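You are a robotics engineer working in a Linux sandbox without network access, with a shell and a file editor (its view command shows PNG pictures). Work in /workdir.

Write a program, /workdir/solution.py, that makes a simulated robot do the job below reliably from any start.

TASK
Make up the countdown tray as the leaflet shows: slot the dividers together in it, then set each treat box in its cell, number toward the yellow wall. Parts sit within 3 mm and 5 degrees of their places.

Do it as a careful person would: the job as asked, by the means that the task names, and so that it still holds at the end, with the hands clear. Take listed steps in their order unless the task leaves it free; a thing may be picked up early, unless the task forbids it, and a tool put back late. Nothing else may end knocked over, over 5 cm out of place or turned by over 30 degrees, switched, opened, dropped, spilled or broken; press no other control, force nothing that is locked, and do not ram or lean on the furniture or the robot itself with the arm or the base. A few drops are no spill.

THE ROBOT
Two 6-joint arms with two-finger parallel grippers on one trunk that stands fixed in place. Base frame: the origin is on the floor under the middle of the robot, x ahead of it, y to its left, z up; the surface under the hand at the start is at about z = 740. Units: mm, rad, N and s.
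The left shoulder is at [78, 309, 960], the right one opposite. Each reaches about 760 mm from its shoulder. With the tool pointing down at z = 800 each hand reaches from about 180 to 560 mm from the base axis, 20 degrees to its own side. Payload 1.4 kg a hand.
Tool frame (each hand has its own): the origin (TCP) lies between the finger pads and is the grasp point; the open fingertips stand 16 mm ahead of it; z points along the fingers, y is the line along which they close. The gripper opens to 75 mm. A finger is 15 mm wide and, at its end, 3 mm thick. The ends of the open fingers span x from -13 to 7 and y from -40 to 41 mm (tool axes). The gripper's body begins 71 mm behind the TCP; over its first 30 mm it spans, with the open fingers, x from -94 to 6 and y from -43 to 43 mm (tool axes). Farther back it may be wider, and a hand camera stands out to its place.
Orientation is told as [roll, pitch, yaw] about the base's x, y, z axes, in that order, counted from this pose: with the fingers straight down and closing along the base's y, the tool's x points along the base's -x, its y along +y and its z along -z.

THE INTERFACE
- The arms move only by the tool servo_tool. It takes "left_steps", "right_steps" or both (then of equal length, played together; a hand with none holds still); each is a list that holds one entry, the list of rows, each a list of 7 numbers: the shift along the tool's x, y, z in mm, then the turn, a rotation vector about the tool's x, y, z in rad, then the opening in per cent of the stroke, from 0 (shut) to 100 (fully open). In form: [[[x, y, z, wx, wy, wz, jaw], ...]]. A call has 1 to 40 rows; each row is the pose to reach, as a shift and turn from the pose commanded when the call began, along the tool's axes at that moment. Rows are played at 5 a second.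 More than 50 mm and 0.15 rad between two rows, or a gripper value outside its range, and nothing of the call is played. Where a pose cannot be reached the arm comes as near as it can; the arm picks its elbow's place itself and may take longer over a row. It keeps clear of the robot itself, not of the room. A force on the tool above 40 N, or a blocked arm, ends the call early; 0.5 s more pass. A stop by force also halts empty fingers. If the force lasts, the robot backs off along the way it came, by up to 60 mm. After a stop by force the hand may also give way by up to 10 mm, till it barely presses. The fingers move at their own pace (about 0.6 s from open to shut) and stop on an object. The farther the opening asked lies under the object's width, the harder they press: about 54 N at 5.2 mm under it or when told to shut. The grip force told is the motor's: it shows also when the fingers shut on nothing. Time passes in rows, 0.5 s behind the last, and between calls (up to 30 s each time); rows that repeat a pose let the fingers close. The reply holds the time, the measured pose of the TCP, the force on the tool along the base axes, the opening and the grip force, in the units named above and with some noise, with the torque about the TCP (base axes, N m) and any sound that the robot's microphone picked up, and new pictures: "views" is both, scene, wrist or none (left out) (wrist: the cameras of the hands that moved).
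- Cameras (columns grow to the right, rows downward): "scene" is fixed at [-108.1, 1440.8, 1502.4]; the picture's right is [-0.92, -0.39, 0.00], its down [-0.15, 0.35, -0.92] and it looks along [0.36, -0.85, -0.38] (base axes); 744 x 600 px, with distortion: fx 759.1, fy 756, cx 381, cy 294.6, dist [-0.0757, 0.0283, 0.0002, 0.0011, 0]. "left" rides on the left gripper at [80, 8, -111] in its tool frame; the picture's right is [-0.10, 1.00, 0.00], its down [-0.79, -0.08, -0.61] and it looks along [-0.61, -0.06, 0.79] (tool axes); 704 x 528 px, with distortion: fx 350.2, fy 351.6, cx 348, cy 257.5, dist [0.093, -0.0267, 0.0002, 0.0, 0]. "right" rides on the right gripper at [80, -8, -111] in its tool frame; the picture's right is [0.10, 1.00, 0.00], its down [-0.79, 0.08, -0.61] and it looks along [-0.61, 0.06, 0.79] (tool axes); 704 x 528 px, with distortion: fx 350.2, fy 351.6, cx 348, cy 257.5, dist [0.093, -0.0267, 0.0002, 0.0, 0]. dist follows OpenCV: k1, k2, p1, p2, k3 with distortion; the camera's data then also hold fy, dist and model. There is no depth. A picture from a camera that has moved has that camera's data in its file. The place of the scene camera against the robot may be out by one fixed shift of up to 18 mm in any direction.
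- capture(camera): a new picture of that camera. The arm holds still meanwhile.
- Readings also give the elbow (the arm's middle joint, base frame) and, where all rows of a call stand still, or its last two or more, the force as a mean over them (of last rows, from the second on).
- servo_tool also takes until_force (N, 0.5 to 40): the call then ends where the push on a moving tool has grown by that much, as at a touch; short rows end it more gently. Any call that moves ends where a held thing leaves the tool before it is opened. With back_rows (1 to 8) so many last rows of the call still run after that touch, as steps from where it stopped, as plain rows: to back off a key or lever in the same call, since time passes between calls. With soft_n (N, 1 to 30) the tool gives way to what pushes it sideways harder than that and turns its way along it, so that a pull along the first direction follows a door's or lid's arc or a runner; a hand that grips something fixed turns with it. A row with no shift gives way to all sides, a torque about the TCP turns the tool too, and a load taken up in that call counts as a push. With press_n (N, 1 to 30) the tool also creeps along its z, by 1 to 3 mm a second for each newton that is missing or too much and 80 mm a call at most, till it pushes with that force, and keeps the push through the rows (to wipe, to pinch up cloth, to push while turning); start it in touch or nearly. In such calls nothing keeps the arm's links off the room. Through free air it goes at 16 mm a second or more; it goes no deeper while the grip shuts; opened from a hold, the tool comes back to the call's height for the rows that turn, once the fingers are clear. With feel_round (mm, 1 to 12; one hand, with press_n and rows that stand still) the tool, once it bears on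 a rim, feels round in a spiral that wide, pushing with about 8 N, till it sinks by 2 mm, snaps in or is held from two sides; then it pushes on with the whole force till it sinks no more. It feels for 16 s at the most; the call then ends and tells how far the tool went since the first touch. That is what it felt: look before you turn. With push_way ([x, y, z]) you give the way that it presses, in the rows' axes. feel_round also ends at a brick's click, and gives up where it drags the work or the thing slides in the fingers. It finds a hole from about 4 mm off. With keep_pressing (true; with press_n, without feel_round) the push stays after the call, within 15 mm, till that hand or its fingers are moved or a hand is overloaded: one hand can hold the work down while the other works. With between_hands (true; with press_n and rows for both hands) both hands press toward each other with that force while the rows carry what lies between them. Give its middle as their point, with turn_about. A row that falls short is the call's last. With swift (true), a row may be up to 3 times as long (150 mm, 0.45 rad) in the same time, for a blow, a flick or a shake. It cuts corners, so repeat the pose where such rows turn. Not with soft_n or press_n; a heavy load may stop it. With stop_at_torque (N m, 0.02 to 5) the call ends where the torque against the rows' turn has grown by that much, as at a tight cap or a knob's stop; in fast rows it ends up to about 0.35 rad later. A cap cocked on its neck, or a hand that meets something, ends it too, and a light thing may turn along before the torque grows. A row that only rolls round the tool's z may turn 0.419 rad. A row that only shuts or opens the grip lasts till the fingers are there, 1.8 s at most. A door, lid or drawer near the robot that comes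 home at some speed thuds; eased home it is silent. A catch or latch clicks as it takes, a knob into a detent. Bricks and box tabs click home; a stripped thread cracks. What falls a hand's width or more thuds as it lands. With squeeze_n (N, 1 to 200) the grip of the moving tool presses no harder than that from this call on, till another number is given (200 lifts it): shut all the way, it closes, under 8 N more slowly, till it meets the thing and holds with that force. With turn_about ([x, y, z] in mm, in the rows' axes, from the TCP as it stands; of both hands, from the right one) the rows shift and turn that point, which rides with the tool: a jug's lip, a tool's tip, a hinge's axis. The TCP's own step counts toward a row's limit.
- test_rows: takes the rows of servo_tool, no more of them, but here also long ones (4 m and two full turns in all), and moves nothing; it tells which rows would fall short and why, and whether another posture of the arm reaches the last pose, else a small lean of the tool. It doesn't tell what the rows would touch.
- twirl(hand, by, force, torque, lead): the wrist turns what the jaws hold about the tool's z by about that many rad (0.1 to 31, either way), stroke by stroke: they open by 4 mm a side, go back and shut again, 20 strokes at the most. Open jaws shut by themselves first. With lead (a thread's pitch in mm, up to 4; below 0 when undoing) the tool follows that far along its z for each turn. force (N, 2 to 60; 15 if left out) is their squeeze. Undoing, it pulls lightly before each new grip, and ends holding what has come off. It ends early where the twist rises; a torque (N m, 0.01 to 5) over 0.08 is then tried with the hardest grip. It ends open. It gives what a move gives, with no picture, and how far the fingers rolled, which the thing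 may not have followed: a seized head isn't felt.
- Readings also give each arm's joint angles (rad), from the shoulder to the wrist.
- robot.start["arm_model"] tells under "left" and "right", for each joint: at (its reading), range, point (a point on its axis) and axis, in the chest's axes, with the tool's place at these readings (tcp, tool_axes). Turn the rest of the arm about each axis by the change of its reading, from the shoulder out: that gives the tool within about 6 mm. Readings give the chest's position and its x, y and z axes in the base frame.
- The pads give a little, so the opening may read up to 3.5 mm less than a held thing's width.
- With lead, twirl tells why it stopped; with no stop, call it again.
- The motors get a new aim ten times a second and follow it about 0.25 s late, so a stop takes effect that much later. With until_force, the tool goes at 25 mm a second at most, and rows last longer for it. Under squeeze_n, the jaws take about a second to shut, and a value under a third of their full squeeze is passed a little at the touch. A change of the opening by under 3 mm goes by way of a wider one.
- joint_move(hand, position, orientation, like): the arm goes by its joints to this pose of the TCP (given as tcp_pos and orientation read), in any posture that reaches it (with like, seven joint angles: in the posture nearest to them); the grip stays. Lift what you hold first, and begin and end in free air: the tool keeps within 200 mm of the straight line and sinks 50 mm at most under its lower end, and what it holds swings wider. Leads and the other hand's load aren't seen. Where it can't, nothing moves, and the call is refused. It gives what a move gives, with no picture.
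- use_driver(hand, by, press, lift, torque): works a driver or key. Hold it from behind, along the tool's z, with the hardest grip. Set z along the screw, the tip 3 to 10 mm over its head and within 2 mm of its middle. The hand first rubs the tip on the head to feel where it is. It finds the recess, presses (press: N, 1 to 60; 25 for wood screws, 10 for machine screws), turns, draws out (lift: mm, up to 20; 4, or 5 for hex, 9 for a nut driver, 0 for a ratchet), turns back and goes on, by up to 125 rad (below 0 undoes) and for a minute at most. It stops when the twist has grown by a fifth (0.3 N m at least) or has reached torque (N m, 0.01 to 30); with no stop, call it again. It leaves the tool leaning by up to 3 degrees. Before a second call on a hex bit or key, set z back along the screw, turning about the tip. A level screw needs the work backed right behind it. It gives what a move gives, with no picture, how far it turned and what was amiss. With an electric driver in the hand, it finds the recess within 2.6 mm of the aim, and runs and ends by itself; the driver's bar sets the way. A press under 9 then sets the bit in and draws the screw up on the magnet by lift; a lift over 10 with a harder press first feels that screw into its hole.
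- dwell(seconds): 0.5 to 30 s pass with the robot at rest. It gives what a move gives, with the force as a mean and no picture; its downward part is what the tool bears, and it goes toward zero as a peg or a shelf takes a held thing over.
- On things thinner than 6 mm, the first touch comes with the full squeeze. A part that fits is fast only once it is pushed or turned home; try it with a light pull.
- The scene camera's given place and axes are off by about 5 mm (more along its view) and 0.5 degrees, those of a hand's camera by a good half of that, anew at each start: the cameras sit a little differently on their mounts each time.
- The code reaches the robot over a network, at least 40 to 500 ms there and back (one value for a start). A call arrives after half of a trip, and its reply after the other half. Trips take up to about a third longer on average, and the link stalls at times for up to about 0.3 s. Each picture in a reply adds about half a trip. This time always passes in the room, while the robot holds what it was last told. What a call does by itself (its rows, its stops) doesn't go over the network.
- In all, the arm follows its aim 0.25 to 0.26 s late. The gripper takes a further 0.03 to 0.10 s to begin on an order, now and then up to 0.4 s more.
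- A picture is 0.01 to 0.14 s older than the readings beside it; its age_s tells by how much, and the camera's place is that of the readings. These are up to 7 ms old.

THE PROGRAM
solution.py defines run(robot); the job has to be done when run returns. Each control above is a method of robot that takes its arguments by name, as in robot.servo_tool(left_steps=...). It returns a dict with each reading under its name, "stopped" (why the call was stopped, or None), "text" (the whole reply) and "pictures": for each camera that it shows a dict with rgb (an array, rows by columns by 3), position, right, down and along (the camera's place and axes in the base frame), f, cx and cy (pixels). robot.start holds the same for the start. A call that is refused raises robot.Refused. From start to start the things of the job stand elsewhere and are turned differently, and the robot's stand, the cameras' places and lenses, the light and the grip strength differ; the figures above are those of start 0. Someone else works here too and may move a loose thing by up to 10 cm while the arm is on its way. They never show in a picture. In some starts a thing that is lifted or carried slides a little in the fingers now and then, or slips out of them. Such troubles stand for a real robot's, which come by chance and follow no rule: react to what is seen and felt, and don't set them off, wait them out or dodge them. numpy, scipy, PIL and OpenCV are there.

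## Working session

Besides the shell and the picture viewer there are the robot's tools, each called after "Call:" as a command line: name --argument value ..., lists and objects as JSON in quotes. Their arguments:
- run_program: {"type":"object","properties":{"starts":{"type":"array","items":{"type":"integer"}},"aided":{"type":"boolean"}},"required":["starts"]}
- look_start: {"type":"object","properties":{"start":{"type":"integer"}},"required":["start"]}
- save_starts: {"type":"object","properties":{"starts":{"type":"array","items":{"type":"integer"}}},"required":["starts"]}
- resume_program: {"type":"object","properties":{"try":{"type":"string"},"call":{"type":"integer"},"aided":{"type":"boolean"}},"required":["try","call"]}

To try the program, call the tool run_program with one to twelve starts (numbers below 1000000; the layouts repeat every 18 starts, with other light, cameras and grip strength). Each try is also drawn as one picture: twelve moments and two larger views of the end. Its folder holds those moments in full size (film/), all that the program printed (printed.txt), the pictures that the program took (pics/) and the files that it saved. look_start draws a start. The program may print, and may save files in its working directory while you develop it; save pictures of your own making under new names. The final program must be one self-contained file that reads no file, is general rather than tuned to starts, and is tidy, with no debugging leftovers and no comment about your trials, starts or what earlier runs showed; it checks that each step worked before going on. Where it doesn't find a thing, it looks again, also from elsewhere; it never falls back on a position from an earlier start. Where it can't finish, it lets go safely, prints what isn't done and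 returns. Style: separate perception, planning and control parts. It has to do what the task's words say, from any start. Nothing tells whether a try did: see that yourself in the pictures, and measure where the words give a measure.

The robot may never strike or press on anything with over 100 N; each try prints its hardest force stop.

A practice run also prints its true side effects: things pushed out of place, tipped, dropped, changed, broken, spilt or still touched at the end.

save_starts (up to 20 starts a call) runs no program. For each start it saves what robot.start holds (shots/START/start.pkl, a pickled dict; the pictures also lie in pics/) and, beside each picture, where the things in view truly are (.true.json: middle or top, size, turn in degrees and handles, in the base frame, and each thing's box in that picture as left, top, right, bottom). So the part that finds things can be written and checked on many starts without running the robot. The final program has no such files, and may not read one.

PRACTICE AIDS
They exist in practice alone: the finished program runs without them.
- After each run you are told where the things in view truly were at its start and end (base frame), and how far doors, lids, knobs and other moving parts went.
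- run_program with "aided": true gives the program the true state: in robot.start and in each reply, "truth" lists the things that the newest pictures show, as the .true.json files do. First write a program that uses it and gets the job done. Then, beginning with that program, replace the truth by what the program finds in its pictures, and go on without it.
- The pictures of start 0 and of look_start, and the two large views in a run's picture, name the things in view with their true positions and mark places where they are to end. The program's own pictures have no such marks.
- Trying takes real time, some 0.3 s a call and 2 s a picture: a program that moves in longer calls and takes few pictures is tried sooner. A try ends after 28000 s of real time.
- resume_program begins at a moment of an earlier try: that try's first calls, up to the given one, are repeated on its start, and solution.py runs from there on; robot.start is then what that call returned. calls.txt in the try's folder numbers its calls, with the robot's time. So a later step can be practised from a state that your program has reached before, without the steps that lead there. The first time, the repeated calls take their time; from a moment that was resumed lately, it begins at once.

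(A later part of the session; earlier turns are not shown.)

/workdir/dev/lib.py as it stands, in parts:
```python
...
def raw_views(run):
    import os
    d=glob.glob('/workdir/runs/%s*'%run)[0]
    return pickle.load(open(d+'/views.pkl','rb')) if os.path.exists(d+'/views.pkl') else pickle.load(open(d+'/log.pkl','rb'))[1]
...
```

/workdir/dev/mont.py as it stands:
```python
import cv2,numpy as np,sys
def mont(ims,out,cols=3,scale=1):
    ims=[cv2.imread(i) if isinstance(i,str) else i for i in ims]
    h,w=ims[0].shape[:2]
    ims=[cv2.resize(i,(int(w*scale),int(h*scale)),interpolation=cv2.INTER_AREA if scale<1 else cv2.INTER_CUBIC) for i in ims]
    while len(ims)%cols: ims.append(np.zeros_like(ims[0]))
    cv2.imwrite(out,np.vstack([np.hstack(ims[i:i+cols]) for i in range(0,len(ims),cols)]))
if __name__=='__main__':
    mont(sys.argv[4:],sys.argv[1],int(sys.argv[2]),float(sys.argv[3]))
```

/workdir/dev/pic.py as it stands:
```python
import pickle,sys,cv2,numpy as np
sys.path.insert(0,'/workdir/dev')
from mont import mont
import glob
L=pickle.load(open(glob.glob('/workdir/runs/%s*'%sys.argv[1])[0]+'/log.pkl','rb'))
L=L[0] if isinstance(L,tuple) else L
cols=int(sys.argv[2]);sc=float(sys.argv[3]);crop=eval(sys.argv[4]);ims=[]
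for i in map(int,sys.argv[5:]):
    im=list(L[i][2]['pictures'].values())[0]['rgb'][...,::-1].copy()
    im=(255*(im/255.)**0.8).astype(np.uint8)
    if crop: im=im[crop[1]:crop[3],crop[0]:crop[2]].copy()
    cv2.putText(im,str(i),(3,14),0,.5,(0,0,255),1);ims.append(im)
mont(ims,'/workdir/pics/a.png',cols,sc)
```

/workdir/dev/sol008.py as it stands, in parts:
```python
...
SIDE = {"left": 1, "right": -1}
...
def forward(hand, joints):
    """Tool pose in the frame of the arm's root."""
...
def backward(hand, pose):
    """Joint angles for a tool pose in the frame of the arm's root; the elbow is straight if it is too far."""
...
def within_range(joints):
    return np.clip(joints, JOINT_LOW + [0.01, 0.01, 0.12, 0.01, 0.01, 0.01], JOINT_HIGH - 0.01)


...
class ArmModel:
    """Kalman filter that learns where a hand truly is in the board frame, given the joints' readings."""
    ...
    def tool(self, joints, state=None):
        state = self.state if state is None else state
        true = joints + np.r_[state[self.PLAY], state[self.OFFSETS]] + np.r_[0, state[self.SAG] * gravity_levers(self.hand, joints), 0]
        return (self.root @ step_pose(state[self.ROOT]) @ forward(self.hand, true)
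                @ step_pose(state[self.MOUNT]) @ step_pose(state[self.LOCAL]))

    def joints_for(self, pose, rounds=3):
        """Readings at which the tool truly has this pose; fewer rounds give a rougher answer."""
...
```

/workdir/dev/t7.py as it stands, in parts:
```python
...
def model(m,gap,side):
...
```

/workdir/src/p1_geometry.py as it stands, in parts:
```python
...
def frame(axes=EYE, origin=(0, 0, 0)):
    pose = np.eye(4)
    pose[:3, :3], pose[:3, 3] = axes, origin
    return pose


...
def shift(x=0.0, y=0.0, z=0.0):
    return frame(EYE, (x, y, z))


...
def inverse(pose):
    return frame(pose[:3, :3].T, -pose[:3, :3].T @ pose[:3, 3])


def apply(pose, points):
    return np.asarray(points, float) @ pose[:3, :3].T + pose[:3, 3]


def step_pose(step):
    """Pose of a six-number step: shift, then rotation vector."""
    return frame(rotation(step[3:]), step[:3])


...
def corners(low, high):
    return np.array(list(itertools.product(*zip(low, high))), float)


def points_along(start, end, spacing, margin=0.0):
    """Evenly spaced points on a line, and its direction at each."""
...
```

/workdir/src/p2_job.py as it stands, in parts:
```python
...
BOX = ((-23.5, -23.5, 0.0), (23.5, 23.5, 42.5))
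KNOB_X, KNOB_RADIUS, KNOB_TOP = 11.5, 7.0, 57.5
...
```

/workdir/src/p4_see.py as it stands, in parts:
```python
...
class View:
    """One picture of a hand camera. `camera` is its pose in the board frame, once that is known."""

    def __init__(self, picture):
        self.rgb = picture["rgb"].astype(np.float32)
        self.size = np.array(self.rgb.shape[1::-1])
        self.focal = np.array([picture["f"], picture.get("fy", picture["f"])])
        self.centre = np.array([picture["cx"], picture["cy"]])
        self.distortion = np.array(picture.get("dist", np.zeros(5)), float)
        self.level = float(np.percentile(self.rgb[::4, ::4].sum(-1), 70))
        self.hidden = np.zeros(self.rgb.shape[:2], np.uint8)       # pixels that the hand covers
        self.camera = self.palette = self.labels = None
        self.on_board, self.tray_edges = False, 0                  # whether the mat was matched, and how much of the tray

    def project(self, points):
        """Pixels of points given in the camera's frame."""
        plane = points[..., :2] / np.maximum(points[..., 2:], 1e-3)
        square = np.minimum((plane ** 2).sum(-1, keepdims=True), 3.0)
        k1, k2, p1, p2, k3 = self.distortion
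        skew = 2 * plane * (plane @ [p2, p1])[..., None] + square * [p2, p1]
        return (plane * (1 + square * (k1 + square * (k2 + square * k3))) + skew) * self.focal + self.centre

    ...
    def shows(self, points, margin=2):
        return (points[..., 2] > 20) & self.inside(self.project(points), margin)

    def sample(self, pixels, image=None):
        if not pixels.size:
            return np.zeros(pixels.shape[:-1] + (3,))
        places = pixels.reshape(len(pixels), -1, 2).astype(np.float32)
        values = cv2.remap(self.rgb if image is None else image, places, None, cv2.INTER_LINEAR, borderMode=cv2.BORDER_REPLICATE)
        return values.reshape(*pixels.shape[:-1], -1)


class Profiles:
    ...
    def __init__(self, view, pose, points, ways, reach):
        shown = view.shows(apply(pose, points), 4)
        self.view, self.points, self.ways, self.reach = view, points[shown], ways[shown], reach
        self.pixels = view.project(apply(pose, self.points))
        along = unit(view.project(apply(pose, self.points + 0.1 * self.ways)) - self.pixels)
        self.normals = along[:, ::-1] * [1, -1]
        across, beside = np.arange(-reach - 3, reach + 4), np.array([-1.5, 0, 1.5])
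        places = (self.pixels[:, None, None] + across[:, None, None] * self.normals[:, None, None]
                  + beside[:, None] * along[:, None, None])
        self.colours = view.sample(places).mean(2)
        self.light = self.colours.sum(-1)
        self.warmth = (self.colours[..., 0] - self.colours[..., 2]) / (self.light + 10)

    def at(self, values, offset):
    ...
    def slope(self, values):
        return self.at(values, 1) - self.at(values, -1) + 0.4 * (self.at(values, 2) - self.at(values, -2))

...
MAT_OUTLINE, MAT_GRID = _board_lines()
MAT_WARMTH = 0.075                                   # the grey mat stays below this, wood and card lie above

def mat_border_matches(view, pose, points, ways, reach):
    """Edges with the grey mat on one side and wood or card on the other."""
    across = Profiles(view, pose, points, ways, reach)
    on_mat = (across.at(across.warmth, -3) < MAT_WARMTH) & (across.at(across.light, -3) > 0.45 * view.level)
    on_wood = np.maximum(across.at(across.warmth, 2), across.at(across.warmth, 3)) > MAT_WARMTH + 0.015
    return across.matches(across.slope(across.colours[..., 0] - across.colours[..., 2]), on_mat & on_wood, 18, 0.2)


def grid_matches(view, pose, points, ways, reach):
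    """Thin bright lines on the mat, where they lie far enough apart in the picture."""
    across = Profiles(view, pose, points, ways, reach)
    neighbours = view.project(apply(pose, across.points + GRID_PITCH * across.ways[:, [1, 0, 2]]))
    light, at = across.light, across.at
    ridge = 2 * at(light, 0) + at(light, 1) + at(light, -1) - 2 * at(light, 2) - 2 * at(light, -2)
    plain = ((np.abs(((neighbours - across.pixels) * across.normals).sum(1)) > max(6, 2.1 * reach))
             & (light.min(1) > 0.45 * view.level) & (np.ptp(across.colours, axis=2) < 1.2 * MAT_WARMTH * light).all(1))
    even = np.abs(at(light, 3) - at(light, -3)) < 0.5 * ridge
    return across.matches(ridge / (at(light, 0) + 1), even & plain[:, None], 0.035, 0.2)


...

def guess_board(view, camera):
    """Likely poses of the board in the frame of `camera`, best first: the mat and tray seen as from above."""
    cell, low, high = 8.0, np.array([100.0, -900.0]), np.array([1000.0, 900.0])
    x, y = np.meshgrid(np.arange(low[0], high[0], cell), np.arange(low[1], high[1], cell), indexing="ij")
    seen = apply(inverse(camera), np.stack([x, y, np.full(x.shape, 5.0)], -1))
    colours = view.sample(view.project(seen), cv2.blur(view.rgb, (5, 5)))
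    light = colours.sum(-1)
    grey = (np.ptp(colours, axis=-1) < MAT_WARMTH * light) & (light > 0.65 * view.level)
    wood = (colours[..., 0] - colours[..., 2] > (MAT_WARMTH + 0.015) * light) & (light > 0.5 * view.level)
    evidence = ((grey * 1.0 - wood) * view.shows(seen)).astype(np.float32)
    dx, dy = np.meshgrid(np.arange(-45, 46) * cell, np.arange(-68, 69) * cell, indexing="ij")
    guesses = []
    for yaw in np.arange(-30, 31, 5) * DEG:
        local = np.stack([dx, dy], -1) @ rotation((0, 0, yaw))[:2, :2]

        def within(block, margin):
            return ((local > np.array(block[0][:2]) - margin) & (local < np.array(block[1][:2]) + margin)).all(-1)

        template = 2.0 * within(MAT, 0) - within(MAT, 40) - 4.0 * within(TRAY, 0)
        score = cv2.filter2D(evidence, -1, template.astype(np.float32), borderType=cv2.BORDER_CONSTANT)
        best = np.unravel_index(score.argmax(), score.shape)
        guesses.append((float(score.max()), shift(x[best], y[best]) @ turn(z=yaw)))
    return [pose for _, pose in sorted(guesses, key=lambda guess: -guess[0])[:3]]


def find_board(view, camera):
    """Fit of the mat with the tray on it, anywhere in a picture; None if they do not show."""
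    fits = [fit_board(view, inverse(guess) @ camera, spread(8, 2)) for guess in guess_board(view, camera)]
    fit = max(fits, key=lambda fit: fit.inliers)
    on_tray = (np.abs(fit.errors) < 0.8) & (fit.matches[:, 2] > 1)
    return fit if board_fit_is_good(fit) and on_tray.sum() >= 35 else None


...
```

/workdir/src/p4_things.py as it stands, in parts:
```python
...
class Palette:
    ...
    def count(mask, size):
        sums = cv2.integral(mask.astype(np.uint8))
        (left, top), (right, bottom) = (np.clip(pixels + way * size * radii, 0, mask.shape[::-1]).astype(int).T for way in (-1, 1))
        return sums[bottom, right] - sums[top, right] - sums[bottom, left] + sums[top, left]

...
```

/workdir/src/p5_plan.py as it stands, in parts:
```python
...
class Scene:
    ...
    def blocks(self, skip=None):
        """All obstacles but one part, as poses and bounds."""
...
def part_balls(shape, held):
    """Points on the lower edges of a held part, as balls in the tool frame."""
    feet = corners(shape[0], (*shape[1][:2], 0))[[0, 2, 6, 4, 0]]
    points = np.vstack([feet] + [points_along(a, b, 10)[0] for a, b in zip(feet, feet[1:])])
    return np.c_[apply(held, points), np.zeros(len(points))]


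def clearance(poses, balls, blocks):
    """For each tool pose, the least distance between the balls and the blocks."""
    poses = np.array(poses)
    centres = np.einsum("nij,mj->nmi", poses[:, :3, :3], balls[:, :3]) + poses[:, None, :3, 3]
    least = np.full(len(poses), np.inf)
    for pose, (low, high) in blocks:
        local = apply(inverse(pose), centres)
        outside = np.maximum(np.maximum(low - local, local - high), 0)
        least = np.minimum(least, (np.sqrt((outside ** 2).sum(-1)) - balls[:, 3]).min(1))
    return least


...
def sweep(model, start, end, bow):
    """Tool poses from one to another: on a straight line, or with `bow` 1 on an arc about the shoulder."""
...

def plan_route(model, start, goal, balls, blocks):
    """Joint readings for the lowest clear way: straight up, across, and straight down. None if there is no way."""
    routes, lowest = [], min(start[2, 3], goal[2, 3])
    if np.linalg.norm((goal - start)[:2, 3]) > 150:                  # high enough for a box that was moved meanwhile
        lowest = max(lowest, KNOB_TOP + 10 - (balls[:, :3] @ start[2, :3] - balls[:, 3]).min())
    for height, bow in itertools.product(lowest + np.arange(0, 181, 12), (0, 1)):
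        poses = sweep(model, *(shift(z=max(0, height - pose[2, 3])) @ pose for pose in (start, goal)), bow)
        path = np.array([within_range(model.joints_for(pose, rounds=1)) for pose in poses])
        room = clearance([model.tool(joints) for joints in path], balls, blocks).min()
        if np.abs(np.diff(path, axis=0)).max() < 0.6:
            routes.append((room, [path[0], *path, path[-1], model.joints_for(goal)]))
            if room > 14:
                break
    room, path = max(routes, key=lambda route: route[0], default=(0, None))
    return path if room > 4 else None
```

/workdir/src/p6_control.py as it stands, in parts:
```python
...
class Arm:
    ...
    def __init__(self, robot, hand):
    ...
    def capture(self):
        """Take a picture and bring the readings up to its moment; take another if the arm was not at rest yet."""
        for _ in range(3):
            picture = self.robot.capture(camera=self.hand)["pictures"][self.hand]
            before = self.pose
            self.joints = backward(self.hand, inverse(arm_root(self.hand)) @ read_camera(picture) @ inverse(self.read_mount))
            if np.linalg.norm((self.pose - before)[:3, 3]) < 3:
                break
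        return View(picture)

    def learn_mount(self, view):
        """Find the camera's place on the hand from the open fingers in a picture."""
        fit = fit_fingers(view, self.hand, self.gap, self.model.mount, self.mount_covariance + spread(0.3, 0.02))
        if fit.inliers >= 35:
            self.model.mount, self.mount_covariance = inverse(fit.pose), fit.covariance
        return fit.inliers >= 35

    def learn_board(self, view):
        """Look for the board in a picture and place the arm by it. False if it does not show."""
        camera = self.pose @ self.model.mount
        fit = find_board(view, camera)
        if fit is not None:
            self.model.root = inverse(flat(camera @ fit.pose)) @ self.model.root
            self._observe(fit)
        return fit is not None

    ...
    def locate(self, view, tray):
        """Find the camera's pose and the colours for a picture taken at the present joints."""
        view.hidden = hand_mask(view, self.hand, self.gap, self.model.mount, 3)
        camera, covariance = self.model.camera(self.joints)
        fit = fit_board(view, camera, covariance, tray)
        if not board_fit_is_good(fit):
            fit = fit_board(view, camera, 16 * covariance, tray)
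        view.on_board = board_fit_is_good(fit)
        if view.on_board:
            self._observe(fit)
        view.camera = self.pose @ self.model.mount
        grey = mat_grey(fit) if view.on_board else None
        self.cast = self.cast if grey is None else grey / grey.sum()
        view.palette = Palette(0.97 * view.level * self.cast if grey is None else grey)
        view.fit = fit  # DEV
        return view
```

View /workdir/pics/a.png

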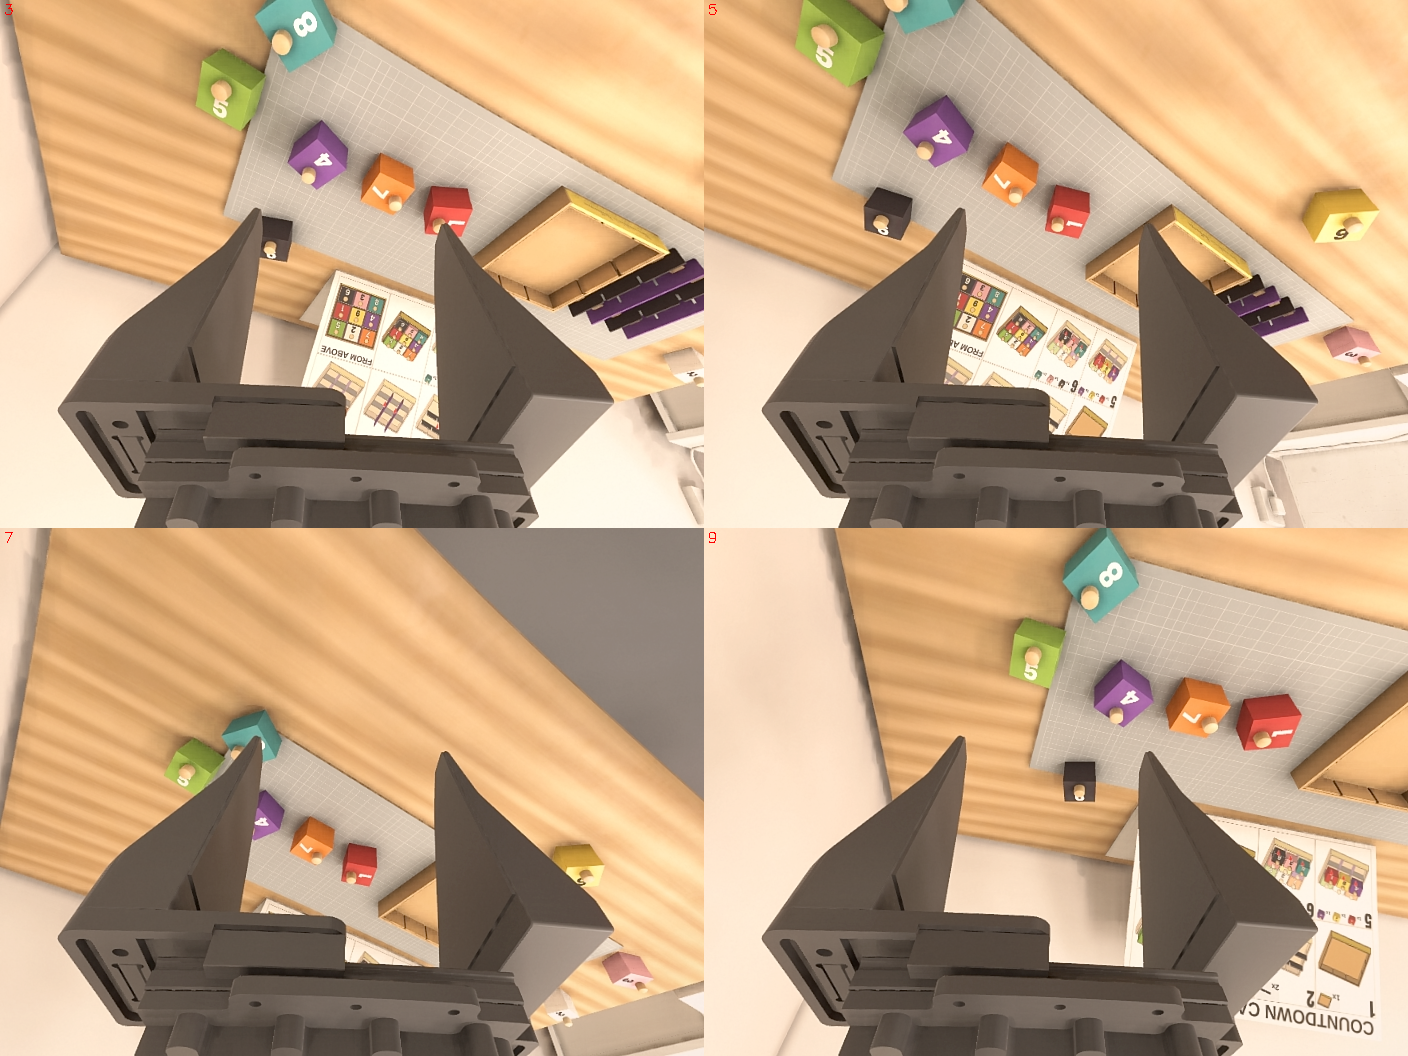

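```bash
cd /workdir; ls shots | tr '\n' ' '; cat > dev/t39.py <<'EOF'
exec(open('/workdir/dev/lib.py').read())
w=lambda c:'%.3f/%.3f'%((c[0]-c[2])/(c.sum()+10),(2*c[1]-c[0]-c[2])/c.sum())
def body(rgb): return np.median(rgb[440:520,230:470].reshape(-1,3),0)
L,R=pickle.load(open('/workdir/runs/011_start78/log.pkl','rb'))
for i,(x,y) in ((3,(400,110)),(5,(260,90)),(9,(560,90))):
    rgb=L[i][2]['pictures']['right']['rgb'].astype(float);m=np.median(rgb[y-10:y+10,x-10:x+10].reshape(-1,3),0)
    print(i,'mat',m,w(m),'body',body(rgb),w(body(rgb)),'level',View(L[i][2]['pictures']['right']).level)
for d in sorted(glob.glob('runs/01[01]*'))+sorted(glob.glob('runs/009*')):
    R=raw_views(d[5:]);o=''
    for h in SIDE:
        G=[(v['grey'],body(v['pic']['rgb'].astype(float)),View(v['pic']).level) for v in R.values() if v['h']==h and v['on_board']][:60]
        if G:
            g=np.median([x[0] for x in G],0);b=np.median([x[1] for x in G],0);r=[x[0].sum()/x[2] for x in G];dw=[(x[0][0]-x[0][2])/x[0].sum()-(x[1][0]-x[1][2])/x[1].sum() for x in G]
            o+=' | %s mat %s body %s d%.3f..%.3f g/lev %.2f-%.2f lev %d'%(h[0],w(g),w(b),min(dw),max(dw),min(r),max(r),np.median([x[2] for x in G]))
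    print(d[-2:],o)
EOF
python dev/t39.py
```

```text
0 1 10 11 12 13 14 15 16 17 2 3 4 5 6 7 8 9 3 mat [212. 190. 167.] 0.078/0.002 body [70. 58. 48.] 0.118/-0.011 level 579.0
5 mat [168. 150. 132.] 0.078/0.000 body [70. 57. 48.] 0.119/-0.023 level 576.0
9 mat [209.  187.5 164. ] 0.079/0.004 body [68. 56. 47.] 0.116/-0.018 level 584.0
55  | l mat 0.017/0.007 body 0.036/-0.016 d-0.040..0.001 g/lev 0.72-1.07 lev 577 | r mat 0.010/0.012 body 0.065/0.000 d-0.099..-0.011 g/lev 0.88-1.16 lev 481
60  | l mat 0.023/0.002 body 0.052/-0.022 d-0.090..-0.007 g/lev 0.71-1.10 lev 504 | r mat 0.019/0.007 body 0.061/-0.006 d-0.081..-0.008 g/lev 0.61-1.08 lev 529
61  | l mat -0.007/0.029 body 0.010/0.010 d-0.077..0.008 g/lev 0.78-1.08 lev 541 | r mat 0.004/0.011 body 0.077/-0.008 d-0.177..-0.006 g/lev 0.70-1.10 lev 515
62  | l mat 0.009/0.001 body 0.059/-0.013 d-0.123..-0.006 g/lev 0.70-1.08 lev 503 | r mat 0.018/0.008 body 0.054/0.000 d-0.117..-0.011 g/lev 0.81-1.09 lev 532
63  | l mat -0.011/0.004 body 0.057/0.007 d-0.111..-0.001 g/lev 0.62-1.08 lev 540 | r mat -0.023/0.017 body -0.007/0.007 d-0.023..0.000 g/lev 0.80-1.30 lev 494
65  | l mat 0.022/0.010 body 0.071/-0.021 d-0.088..-0.002 g/lev 0.73-1.04 lev 501 | r mat 0.011/0.011 body 0.071/-0.007 d-0.111..-0.002 g/lev 0.74-1.16 lev 514
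72  | l mat -0.031/0.021 body -0.023/0.014 d-0.015..0.008 g/lev 0.78-1.11 lev 503 | r mat 0.005/0.011 body 0.047/-0.007 d-0.093..-0.005 g/lev 0.81-1.21 lev 526
73  | l mat -0.019/0.013 body -0.005/0.006 d-0.067..0.003 g/lev 0.87-1.08 lev 461 | r mat -0.005/0.016 body 0.031/-0.003 d-0.071..-0.009 g/lev 0.84-1.26 lev 503
76  | l mat 0.012/0.002 body 0.051/-0.014 d-0.105..-0.001 g/lev 0.88-1.14 lev 469 | r mat 0.008/0.014 body 0.052/0.000 d-0.075..-0.011 g/lev 0.83-1.27 lev 458
77  | l mat 0.014/0.009 body 0.029/-0.010 d-0.038..-0.002 g/lev 0.81-1.14 lev 519 | r mat 0.019/0.010 body 0.056/-0.003 d-0.101..-0.014 g/lev 0.66-1.05 lev 558
78 
80  | l mat 0.037/0.002 body 0.093/-0.014 d-0.108..-0.007 g/lev 0.68-1.14 lev 494 | r mat 0.033/0.008 body 0.062/-0.022 d-0.105..-0.013 g/lev 0.76-1.07 lev 550
56  | l mat 0.049/0.012 body 0.071/-0.014 d-0.066..-0.004 g/lev 0.73-1.05 lev 432 | r mat 0.015/0.016 body 0.068/0.012 d-0.112..-0.012 g/lev 0.80-1.22 lev 543
66  | l mat 0.002/0.006 body 0.041/-0.013 d-0.145..-0.009 g/lev 0.73-1.08 lev 456 | r mat 0.013/0.008 body 0.038/-0.006 d-0.054..-0.009 g/lev 0.90-1.18 lev 551
```

```bash
cd /workdir; awk '$1>=228 && $1<=258' runs/011_start77/debug.txt | cut -c1-150; python dev/pic.py 011_start77 2 1 "(0,0,704,420)" 233 235 239 243
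```

```text
 228       box [ 0.88 -0.88 20.73 -0.14 -0.1   0.07]
 229       box [ 0.87 -0.16 -1.11 -0.16 -0.22  0.01]
 230       approach [ 0.16 -0.41 -0.6 ]
 233    look True 1162 tray 176 199 [1.04 0.08] 0.07
 233    seated black shown 1.00 sup 0.85 col 1.00 knob 0.95 [-0.03  0.48  0.01 -0.45 -0.06  0.05]
 233 pink treat box
 233   plan left 1.9 pitch 32 False
 235    look True 341 tray 5 5 [1.04 0.08] 0.07
 235    box shown 0.90 sup 1.18 col 1.00 knob 0.92 lead 1.54 [ 0.56 -0.51 -0.15 -0.19  0.1  -0.24]
 236       approach [2.38 0.8  3.22]
 237       approach [0.24 0.03 0.16]
 238    gap 13.3
 240    look True 643 tray 21 25 [1.04 0.08] 0.07
 240    held 101 104 [-1.81  0.24  0.08  0.25 -0.44 -0.03]
 241       box [ 2.99 -1.77 38.92 -0.28 -1.18 -0.  ]
 241    missed
 243    look True 599 tray 1 5 [1.04 0.08] 0.07
 243    held 100 120 [-1.94  0.03  0.3  -0.14  0.11  0.07]
 243 SEEK TRAY
 245    look True 1276 tray 8 20 [1.04 0.08] 0.07
 247    look True 676 tray 16 24 [1.04 0.08] 0.07
 249    look True 718 tray 21 43 [1.04 0.08] 0.07
 251    look True 662 tray 79 104 [-17.26   1.31] 7.34
 251    held 109 123 [-2.02 -0.19  0.31 -0.32  0.18  0.43]
 252       box [-0.86  0.56 21.33  0.02  0.03  0.04]
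 253       box [ 0.46 -0.17 -0.81 -0.07 -0.18  0.12]
 254       approach [-0.85 -0.6  -0.82]
 255       approach [0.92 0.22 0.62]
 258    look True 671 tray 112 130 [-17.3    1.33] 7.32
 258    seated pink shown 1.00 sup 1.69 col 1.00 knob 0.98 [ 0.33 -0.37  0.96 -0.06  0.06 -0.25]
 258 teal treat box
 258   plan right 3.7 pitch 48 [-170.98   67.92]Traceback (most recent call last):
  File "/workdir/dev/pic.py", line 9, in <module>
    im=list(L[i][2]['pictures'].values())[0]['rgb'][...,::-1].copy()
       ~~~~~~~~~~~~~~~~~~~~~~~~~~~~~~~~~~^^^
IndexError: list index out of range
```

View /workdir/pics/a.png

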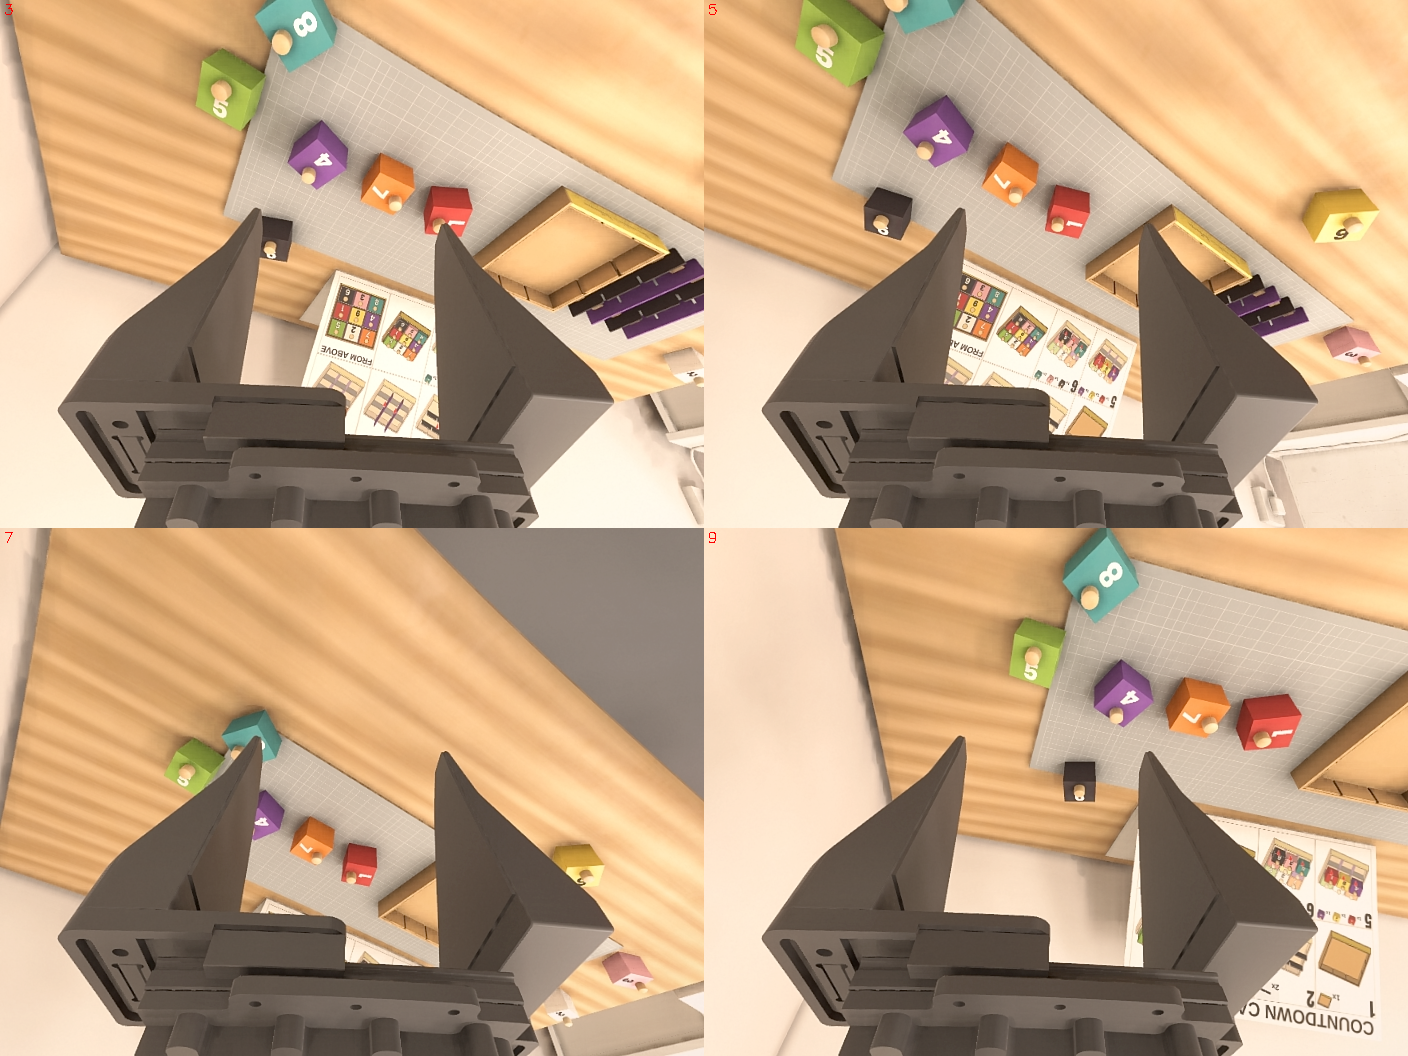

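```bash
cd /workdir; python dev/pic.py 011_start77 2 1 "(0,0,704,420)" 233 235 240 243; python - <<'EOF'
exec(open('/workdir/dev/lib.py').read())
L,R=pickle.load(open('/workdir/runs/011_start77/log.pkl','rb'))
m=ArmModel('left',np.eye(4));m.__dict__.update(R[235]['model'])
print('pink',R[235]['parts'][11]['pose'][:3,3])
for i in range(232,243):
    r=L[i][2]
    if 't' in r: print(i,r['t'],m.tool(np.delete(r['left_joint angles'],2))[:3,3],r['left_ft_force'],r['left_finger_gap'],len(L[i][1]['left_steps'][0]))
EOF
```

```text
pink [135.39  61.55   0.  ]
232 525.1 [-45.93 -53.02 115.48] [-2.5, 2.1, -1.3] 24.1 4
234 528.2 [123.87  62.45 112.75] [-3.2, 0.5, -0.6] 32.0 10
236 531.8 [148.55  62.85  63.58] [0.5, -1.0, 0.4] 32.0 14
237 534.0 [145.92  61.76  59.49] [-4.4, 1.8, -1.0] 32.0 8
238 535.0 [146.05  61.74  58.4 ] [6.0, -1.6, 1.3] 13.3 1
239 540.7 [-42.92   0.04 114.97] [1.0, 0.2, -0.2] 13.3 25
241 545.0 [-42.15  -1.36 101.51] [-2.5, 1.2, 8.2] 13.3 16
242 548.2 [-41.42  -1.86 114.82] [4.4, -1.4, 1.1] 13.3 13
```

View /workdir/pics/a.png

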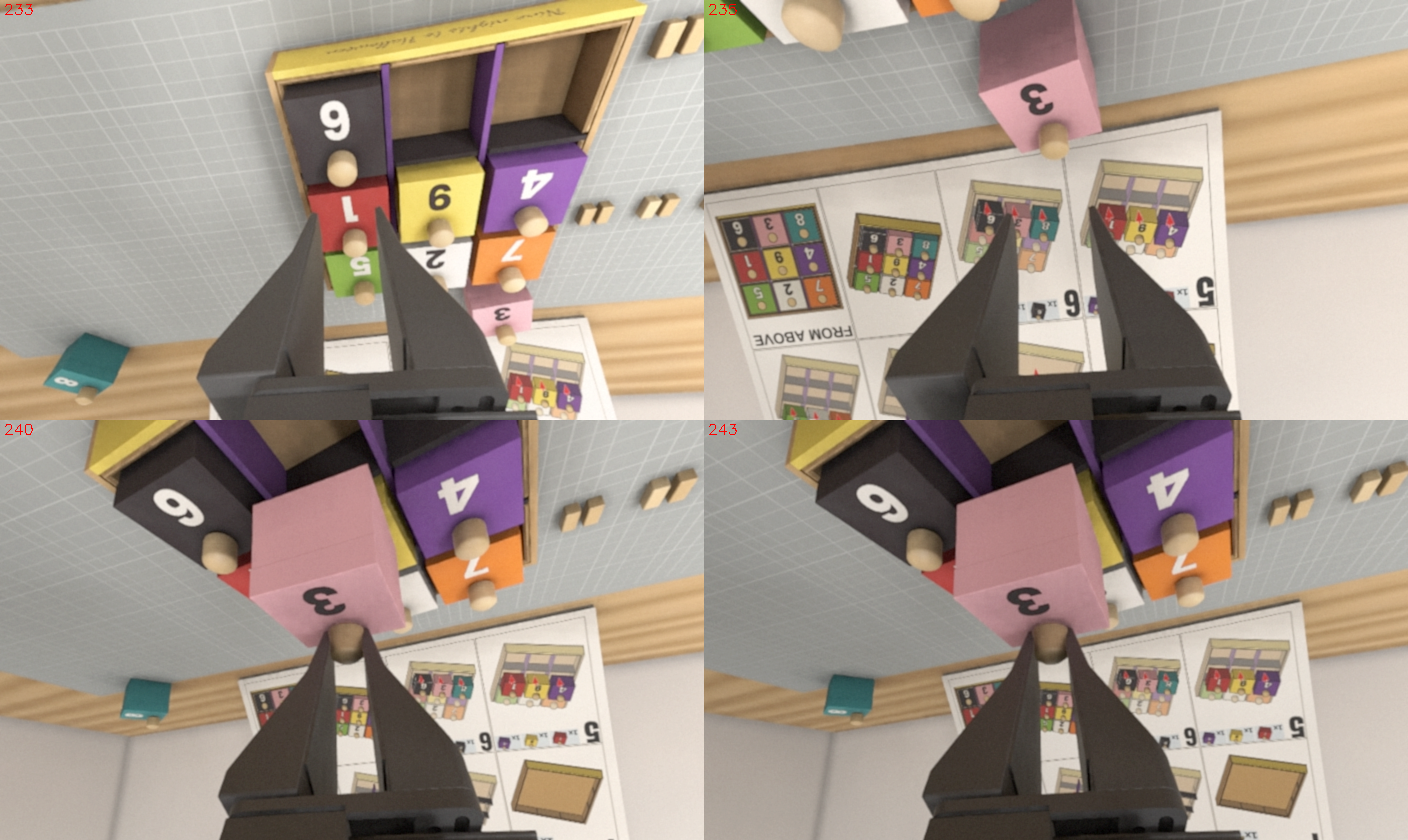

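```bash
cd /workdir; cat > dev/t40.py <<'EOF'
exec(open('/workdir/dev/lib.py').read())
L,R=pickle.load(open('/workdir/runs/011_start77/log.pkl','rb'))
m=ArmModel('left',np.eye(4));m.__dict__.update(R[235]['model'])
held=R[240]['parts'][11]['held'];q=np.delete(L[238][2]['left_joint angles'],2)
T0=forward('left',q);qs=[]
for row in L[239][1]['left_steps'][0][:16]:
    j=backward('left',T0@step_pose(np.array(row[:6])));B=m.tool(j)@held
    print(B[:3,3].round(0),'lowest %.0f'%apply(B,corners(*BOX))[:,2].min(),j.round(2))
EOF
python dev/t40.py; ls runs/011_start77/film
```

```text
[111.  64.  27.] lowest 24 [0.17 1.19 0.58 0.81 1.65 0.04]
[84. 69. 56.] lowest 51 [0.17 1.16 0.5  1.   1.64 0.04]
[52. 75. 87.] lowest 80 [0.17 1.13 0.43 1.19 1.64 0.04]
[52. 75. 87.] lowest 80 [0.17 1.13 0.43 1.19 1.64 0.04]
[45. 62. 99.] lowest 92 [0.2  1.11 0.43 1.21 1.64 0.04]
[ 57.  54. 124.] lowest 119 [0.21 1.02 0.5  1.14 1.64 0.04]
[ 66.  47. 149.] lowest 147 [0.22 0.94 0.57 1.07 1.64 0.04]
[ 74.  40. 176.] lowest 176 [0.23 0.85 0.65 1.   1.64 0.04]
[ 42.  30. 176.] lowest 175 [0.26 0.66 0.98 0.86 1.64 0.04]
[ 11.  20. 175.] lowest 175 [0.3  0.53 1.19 0.78 1.65 0.05]
[-21.   9. 175.] lowest 175 [0.34 0.41 1.37 0.72 1.66 0.06]
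[-52.  -1. 175.] lowest 175 [0.39 0.3  1.51 0.68 1.67 0.07]
[-52.  -1. 175.] lowest 175 [0.39 0.3  1.51 0.68 1.67 0.07]
[-46.  -3. 134.] lowest 134 [0.39 0.34 1.62 0.53 1.67 0.07]
[-46.  -3.  94.] lowest 94 [0.39 0.38 1.74 0.38 1.67 0.07]
[-51.  -1.  55.] lowest 55 [0.39 0.41 1.85 0.23 1.67 0.07]
00_0s.png
01_32s.png
02_64s.png
03_93s.png
04_125s.png
05_159s.png
06_215s.png
07_271s.png
08_340s.png
09_420s.png
10_551s.png
11_651s.png
```

Call:
save_starts --starts '[1000,1001,1002,1003,1004,1005,1006,1007,1008,1009,1010,1011,1012,1013,1014,1015,1016,1017,1018,1019]'

```text
shots/1000: start.pkl, pics/000_scene.true.json, pics/000_right.true.json, pics/000_left.true.json
shots/1001: start.pkl, pics/000_scene.true.json, pics/000_right.true.json, pics/000_left.true.json
shots/1002: start.pkl, pics/000_scene.true.json, pics/000_right.true.json, pics/000_left.true.json
shots/1003: start.pkl, pics/000_scene.true.json, pics/000_right.true.json, pics/000_left.true.json
shots/1004: start.pkl, pics/000_scene.true.json, pics/000_right.true.json, pics/000_left.true.json
shots/1005: start.pkl, pics/000_scene.true.json, pics/000_right.true.json, pics/000_left.true.json
shots/1006: start.pkl, pics/000_scene.true.json, pics/000_right.true.json, pics/000_left.true.json
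shots/1007: start.pkl, pics/000_scene.true.json, pics/000_right.true.json, pics/000_left.true.json
shots/1008: start.pkl, pics/000_scene.true.json, pics/000_right.true.json, pics/000_left.true.json
shots/1009: start.pkl, pics/000_scene.true.json, pics/000_right.true.json, pics/000_left.true.json
shots/1010: start.pkl, pics/000_scene.true.json, pics/000_right.true.json, pics/000_left.true.json
shots/1011: start.pkl, pics/000_scene.true.json, pics/000_right.true.json, pics/000_left.true.json
shots/1012: start.pkl, pics/000_scene.true.json, pics/000_right.true.json, pics/000_left.true.json
shots/1013: start.pkl, pics/000_scene.true.json, pics/000_right.true.json, pics/000_left.true.json
shots/1014: start.pkl, pics/000_scene.true.json, pics/000_right.true.json, pics/000_left.true.json
shots/1015: start.pkl, pics/000_scene.true.json, pics/000_right.true.json, pics/000_left.true.json
shots/1016: start.pkl, pics/000_scene.true.json, pics/000_right.true.json, pics/000_left.true.json
shots/1017: start.pkl, pics/000_scene.true.json, pics/000_right.true.json, pics/000_left.true.json
shots/1018: start.pkl, pics/000_scene.true.json, pics/000_right.true.json, pics/000_left.true.json
shots/1019: start.pkl, pics/000_scene.true.json, pics/000_right.true.json, pics/000_left.true.json
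```

```bash
cd /workdir; python - <<'EOF'
def sub(f,a,b):
    s=open(f).read();assert s.count(a)==1,(f,a,s.count(a));open(f,'w').write(s.replace(a,b))
# ---- routes
sub('src/p5_plan.py','''    """Points on the lower edges of a held part, as balls in the tool frame."""
    feet = corners(shape[0], (*shape[1][:2], 0))[[0, 2, 6, 4, 0]]
    points = np.vstack([feet] + [points_along(a, b, 10)[0] for a, b in zip(feet, feet[1:])])
''','''    """Points on the edges of a held part, as balls in the tool frame."""
    ends = corners(*shape)
    points = np.vstack([ends] + [points_along(a, b, 10)[0] for a, b in itertools.combinations(ends, 2) if (a != b).sum() == 1])
''')
sub('src/p5_plan.py','''def clearance(poses, balls, blocks):
    """For each tool pose, the least distance between the balls and the blocks."""
    poses = np.array(poses)
    centres = np.einsum("nij,mj->nmi", poses[:, :3, :3], balls[:, :3]) + poses[:, None, :3, 3]
    least = np.full(len(poses), np.inf)
    for pose, (low, high) in blocks:
        local = apply(inverse(pose), centres)
        outside = np.maximum(np.maximum(low - local, local - high), 0)
        least = np.minimum(least, (np.sqrt((outside ** 2).sum(-1)) - balls[:, 3]).min(1))
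    return least
''','''def distances(poses, balls, blocks):
    """The least distance between the balls and each block (columns), for each tool pose (rows)."""
    poses = np.array(poses)
    centres = np.einsum("nij,mj->nmi", poses[:, :3, :3], balls[:, :3]) + poses[:, None, :3, 3]
    columns = []
    for pose, (low, high) in blocks:
        local = apply(inverse(pose), centres)
        outside = np.maximum(np.maximum(low - local, local - high), 0)
        columns.append((np.sqrt((outside ** 2).sum(-1)) - balls[:, 3]).min(1))
    return np.array(columns).T


def clearance(poses, balls, blocks):
    return distances(poses, balls, blocks).min(1)
''')
s=open('src/p5_plan.py').read();i=s.index('def plan_route')
s=s[:i]+'''def shaft(model, pose, height, balls, blocks):
    """Joint readings on the way from a tool pose straight up to a height, as well as the arm can, and the room there.

    What comes no nearer on the way than it is at its foot does not count.
    """
    rise = max(height - pose[2, 3], 0)
    path = [within_range(model.joints_for(shift(z=z) @ pose, rounds=1)) for z in np.linspace(0, rise, 2 + int(rise / 13))]
    rooms = distances([model.tool(joints) for joints in path], balls, blocks)
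    return path[3:-1:3], rooms[rooms < rooms[0] - 2].min(initial=math.inf)


def plan_route(model, start, goal, balls, blocks):
    """Joint readings for the lowest clear way: straight up, across, and straight down. None if there is no way."""
    routes, lowest = [], min(start[2, 3], goal[2, 3])
    if np.linalg.norm((goal - start)[:2, 3]) > 150:                  # high enough for a box that was moved meanwhile
        lowest = max(lowest, KNOB_TOP + 10 - (balls[:, :3] @ start[2, :3] - balls[:, 3]).min())
    for height, bow in itertools.product(lowest + np.arange(0, 181, 12), (0, 1)):
        poses = sweep(model, *(shift(z=max(0, height - pose[2, 3])) @ pose for pose in (start, goal)), bow)
        path = np.array([within_range(model.joints_for(pose, rounds=1)) for pose in poses])
        (up, room_up), (down, room_down) = (shaft(model, pose, height, balls, blocks) for pose in (start, goal))
        room = min(clearance([model.tool(joints) for joints in path], balls, blocks).min(), room_up, room_down)
        if room > 4 and np.abs(np.diff(path, axis=0)).max() < 0.6:
            routes.append((min(room, 14) - 0.04 * height, [*up, path[0], *path, path[-1], *down[::-1], model.joints_for(goal)]))
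            if room > 14:
                break
    return max(routes, key=lambda route: route[0], default=(0, None))[1]
'''
open('src/p5_plan.py','w').write(s)
# ---- cast
sub('src/p4_see.py','''    def __init__(self, picture):
        self.rgb = picture["rgb"].astype(np.float32)
''','''    def __init__(self, picture, cast):
        self.rgb, self.cast = picture["rgb"].astype(np.float32), cast
''')
sub('src/p4_see.py','''    def sample(self, pixels, image=None):''','''    def balanced(self, colours):
        """Colours without the camera's cast. Where red is overexposed, it is made up from green and blue."""
        even = colours / (3 * self.cast)
        even[..., 0] = np.maximum(even[..., 0], (colours[..., 0] > 248) * (1.8 * even[..., 1] - 0.8 * even[..., 2]))
        return even

    def sample(self, pixels, image=None):''')
sub('src/p4_see.py','''        self.light = self.colours.sum(-1)
        self.warmth = (self.colours[..., 0] - self.colours[..., 2]) / (self.light + 10)
''','''        self.light, self.even = self.colours.sum(-1), view.balanced(self.colours)
        self.warmth = (self.even[..., 0] - self.even[..., 2]) / (self.light + 10)
''')
sub('src/p4_see.py','MAT_WARMTH = 0.075  ','MAT_WARMTH = 0.06   ')
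sub('src/p4_see.py','across.slope(across.colours[..., 0] - across.colours[..., 2])','across.slope(across.even[..., 0] - across.even[..., 2])')
sub('src/p4_see.py','np.ptp(across.colours, axis=2) < 1.2 * MAT_WARMTH * light','np.ptp(across.even, axis=2) < 1.3 * MAT_WARMTH * light')
sub('src/p4_see.py','''def guess_board(view, camera):''','''def guess_cast(view, camera):
    """The camera's colour cast, from the cooler half of the table in front of the robot: that is the grey mat."""
    x, y = np.meshgrid(np.arange(400, 681, 5.0), np.arange(-350, 351, 5.0))
    seen = apply(inverse(camera), np.c_[x.ravel(), y.ravel(), np.zeros(x.size)])
    colours = view.sample(view.project(seen[view.shows(seen)]), cv2.blur(view.rgb, (3, 3)))
    colours = colours[(colours.sum(1) > 0.6 * view.level) & (colours.min(1) < 235)]
    if len(colours) < 300:
        return view.cast
    shares = colours / colours.sum(1, keepdims=True)
    cool = np.argsort(shares[:, 0] - shares[:, 2])[len(shares) // 10:len(shares) // 3]
    return np.median(shares[cool], axis=0)


def guess_board(view, camera):''')
sub('src/p4_see.py','''    colours = view.sample(view.project(seen), cv2.blur(view.rgb, (5, 5)))
''','''    colours = view.balanced(view.sample(view.project(seen), cv2.blur(view.rgb, (5, 5))))
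''')
sub('src/p6_control.py','        return View(picture)\n','        return View(picture, self.cast)\n')
sub('src/p6_control.py','''        camera = self.pose @ self.model.mount
        fit = find_board(view, camera)
''','''        camera = self.pose @ self.model.mount
        self.cast = view.cast = guess_cast(view, camera)
        self.learn_mount(view)
        fit = find_board(view, camera)
''')
sub('src/p6_control.py','''        self.cast = self.cast if grey is None else grey / grey.sum()
''','''        self.cast = self.cast if grey is None else 0.6 * self.cast + 0.4 * grey / grey.sum()
''')
EOF
grep -n "learn_mount" src/*.py; grep -n "View(" dev/*.py | cut -c1-60 | head -20
```

```text
src/p6_control.py:146:    def learn_mount(self, view):
src/p6_control.py:157:        self.learn_mount(view)
src/p7_work.py:44:        arm.learn_mount(View(self.robot.start["pictures"][arm.hand]))
src/p7_work.py:48:            arm.learn_mount(view)
dev/e2.py:26:    for h,a in arms.items(): a.learn_mount(View
dev/lib.py:23:        v=View(o['pic']);v.__dict__.update({k:
dev/lib.py:32:        v=View(o['pic']);v.__dict__.update({k:
dev/mkviews.py:16:        a=Arm(Fake(d),h);v=View(d['picture
dev/p7_old.py:53:        arm.learn_mount(View(self.robot.sta
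dev/replay.py:6:    for h,a in arms.items(): a.learn_mount(V
dev/replay.py:14:                v=View(r['pictures'][h])
dev/sol008.py:1230:        return View(self.robot.capture(ca
dev/sol008.py:1319:        arm.learn_mount(View(self.robot.s
dev/t10.py:6:    v=View(L[i][2]['pictures'][h]);v.camera=c;v
dev/t14.py:10:    d=pickle.load(open(f'shots/{s}/start.pkl',
dev/t3.py:3:c,p,r=L[4];v=View(p);C=np.load('dev/C007.npy');X
dev/t32.py:7:        v=View(o['pic']);v.hidden=hand_mask(v,o
dev/t39.py:7:    print(i,'mat',m,w(m),'body',body(rgb),w(bod
dev/t39.py:11:        G=[(v['grey'],body(v['pic']['rgb'].ast
dev/t4.py:7:        v=View(p);C0=inverse(B)@base.cam(p);t0=t
dev/t6.py:20:            if u: e+=list(View(p).project(apply
dev/t6.py:30:    v=View(L[idx][1]);Y,Z=np.meshgrid(np.arange
dev/t7.py:34:            M0=inverse(base.tool(r,h))@base.cam
dev/t8.py:7:        a=Arm(Fake(d),h);v=View(d['pictures'][h]
```

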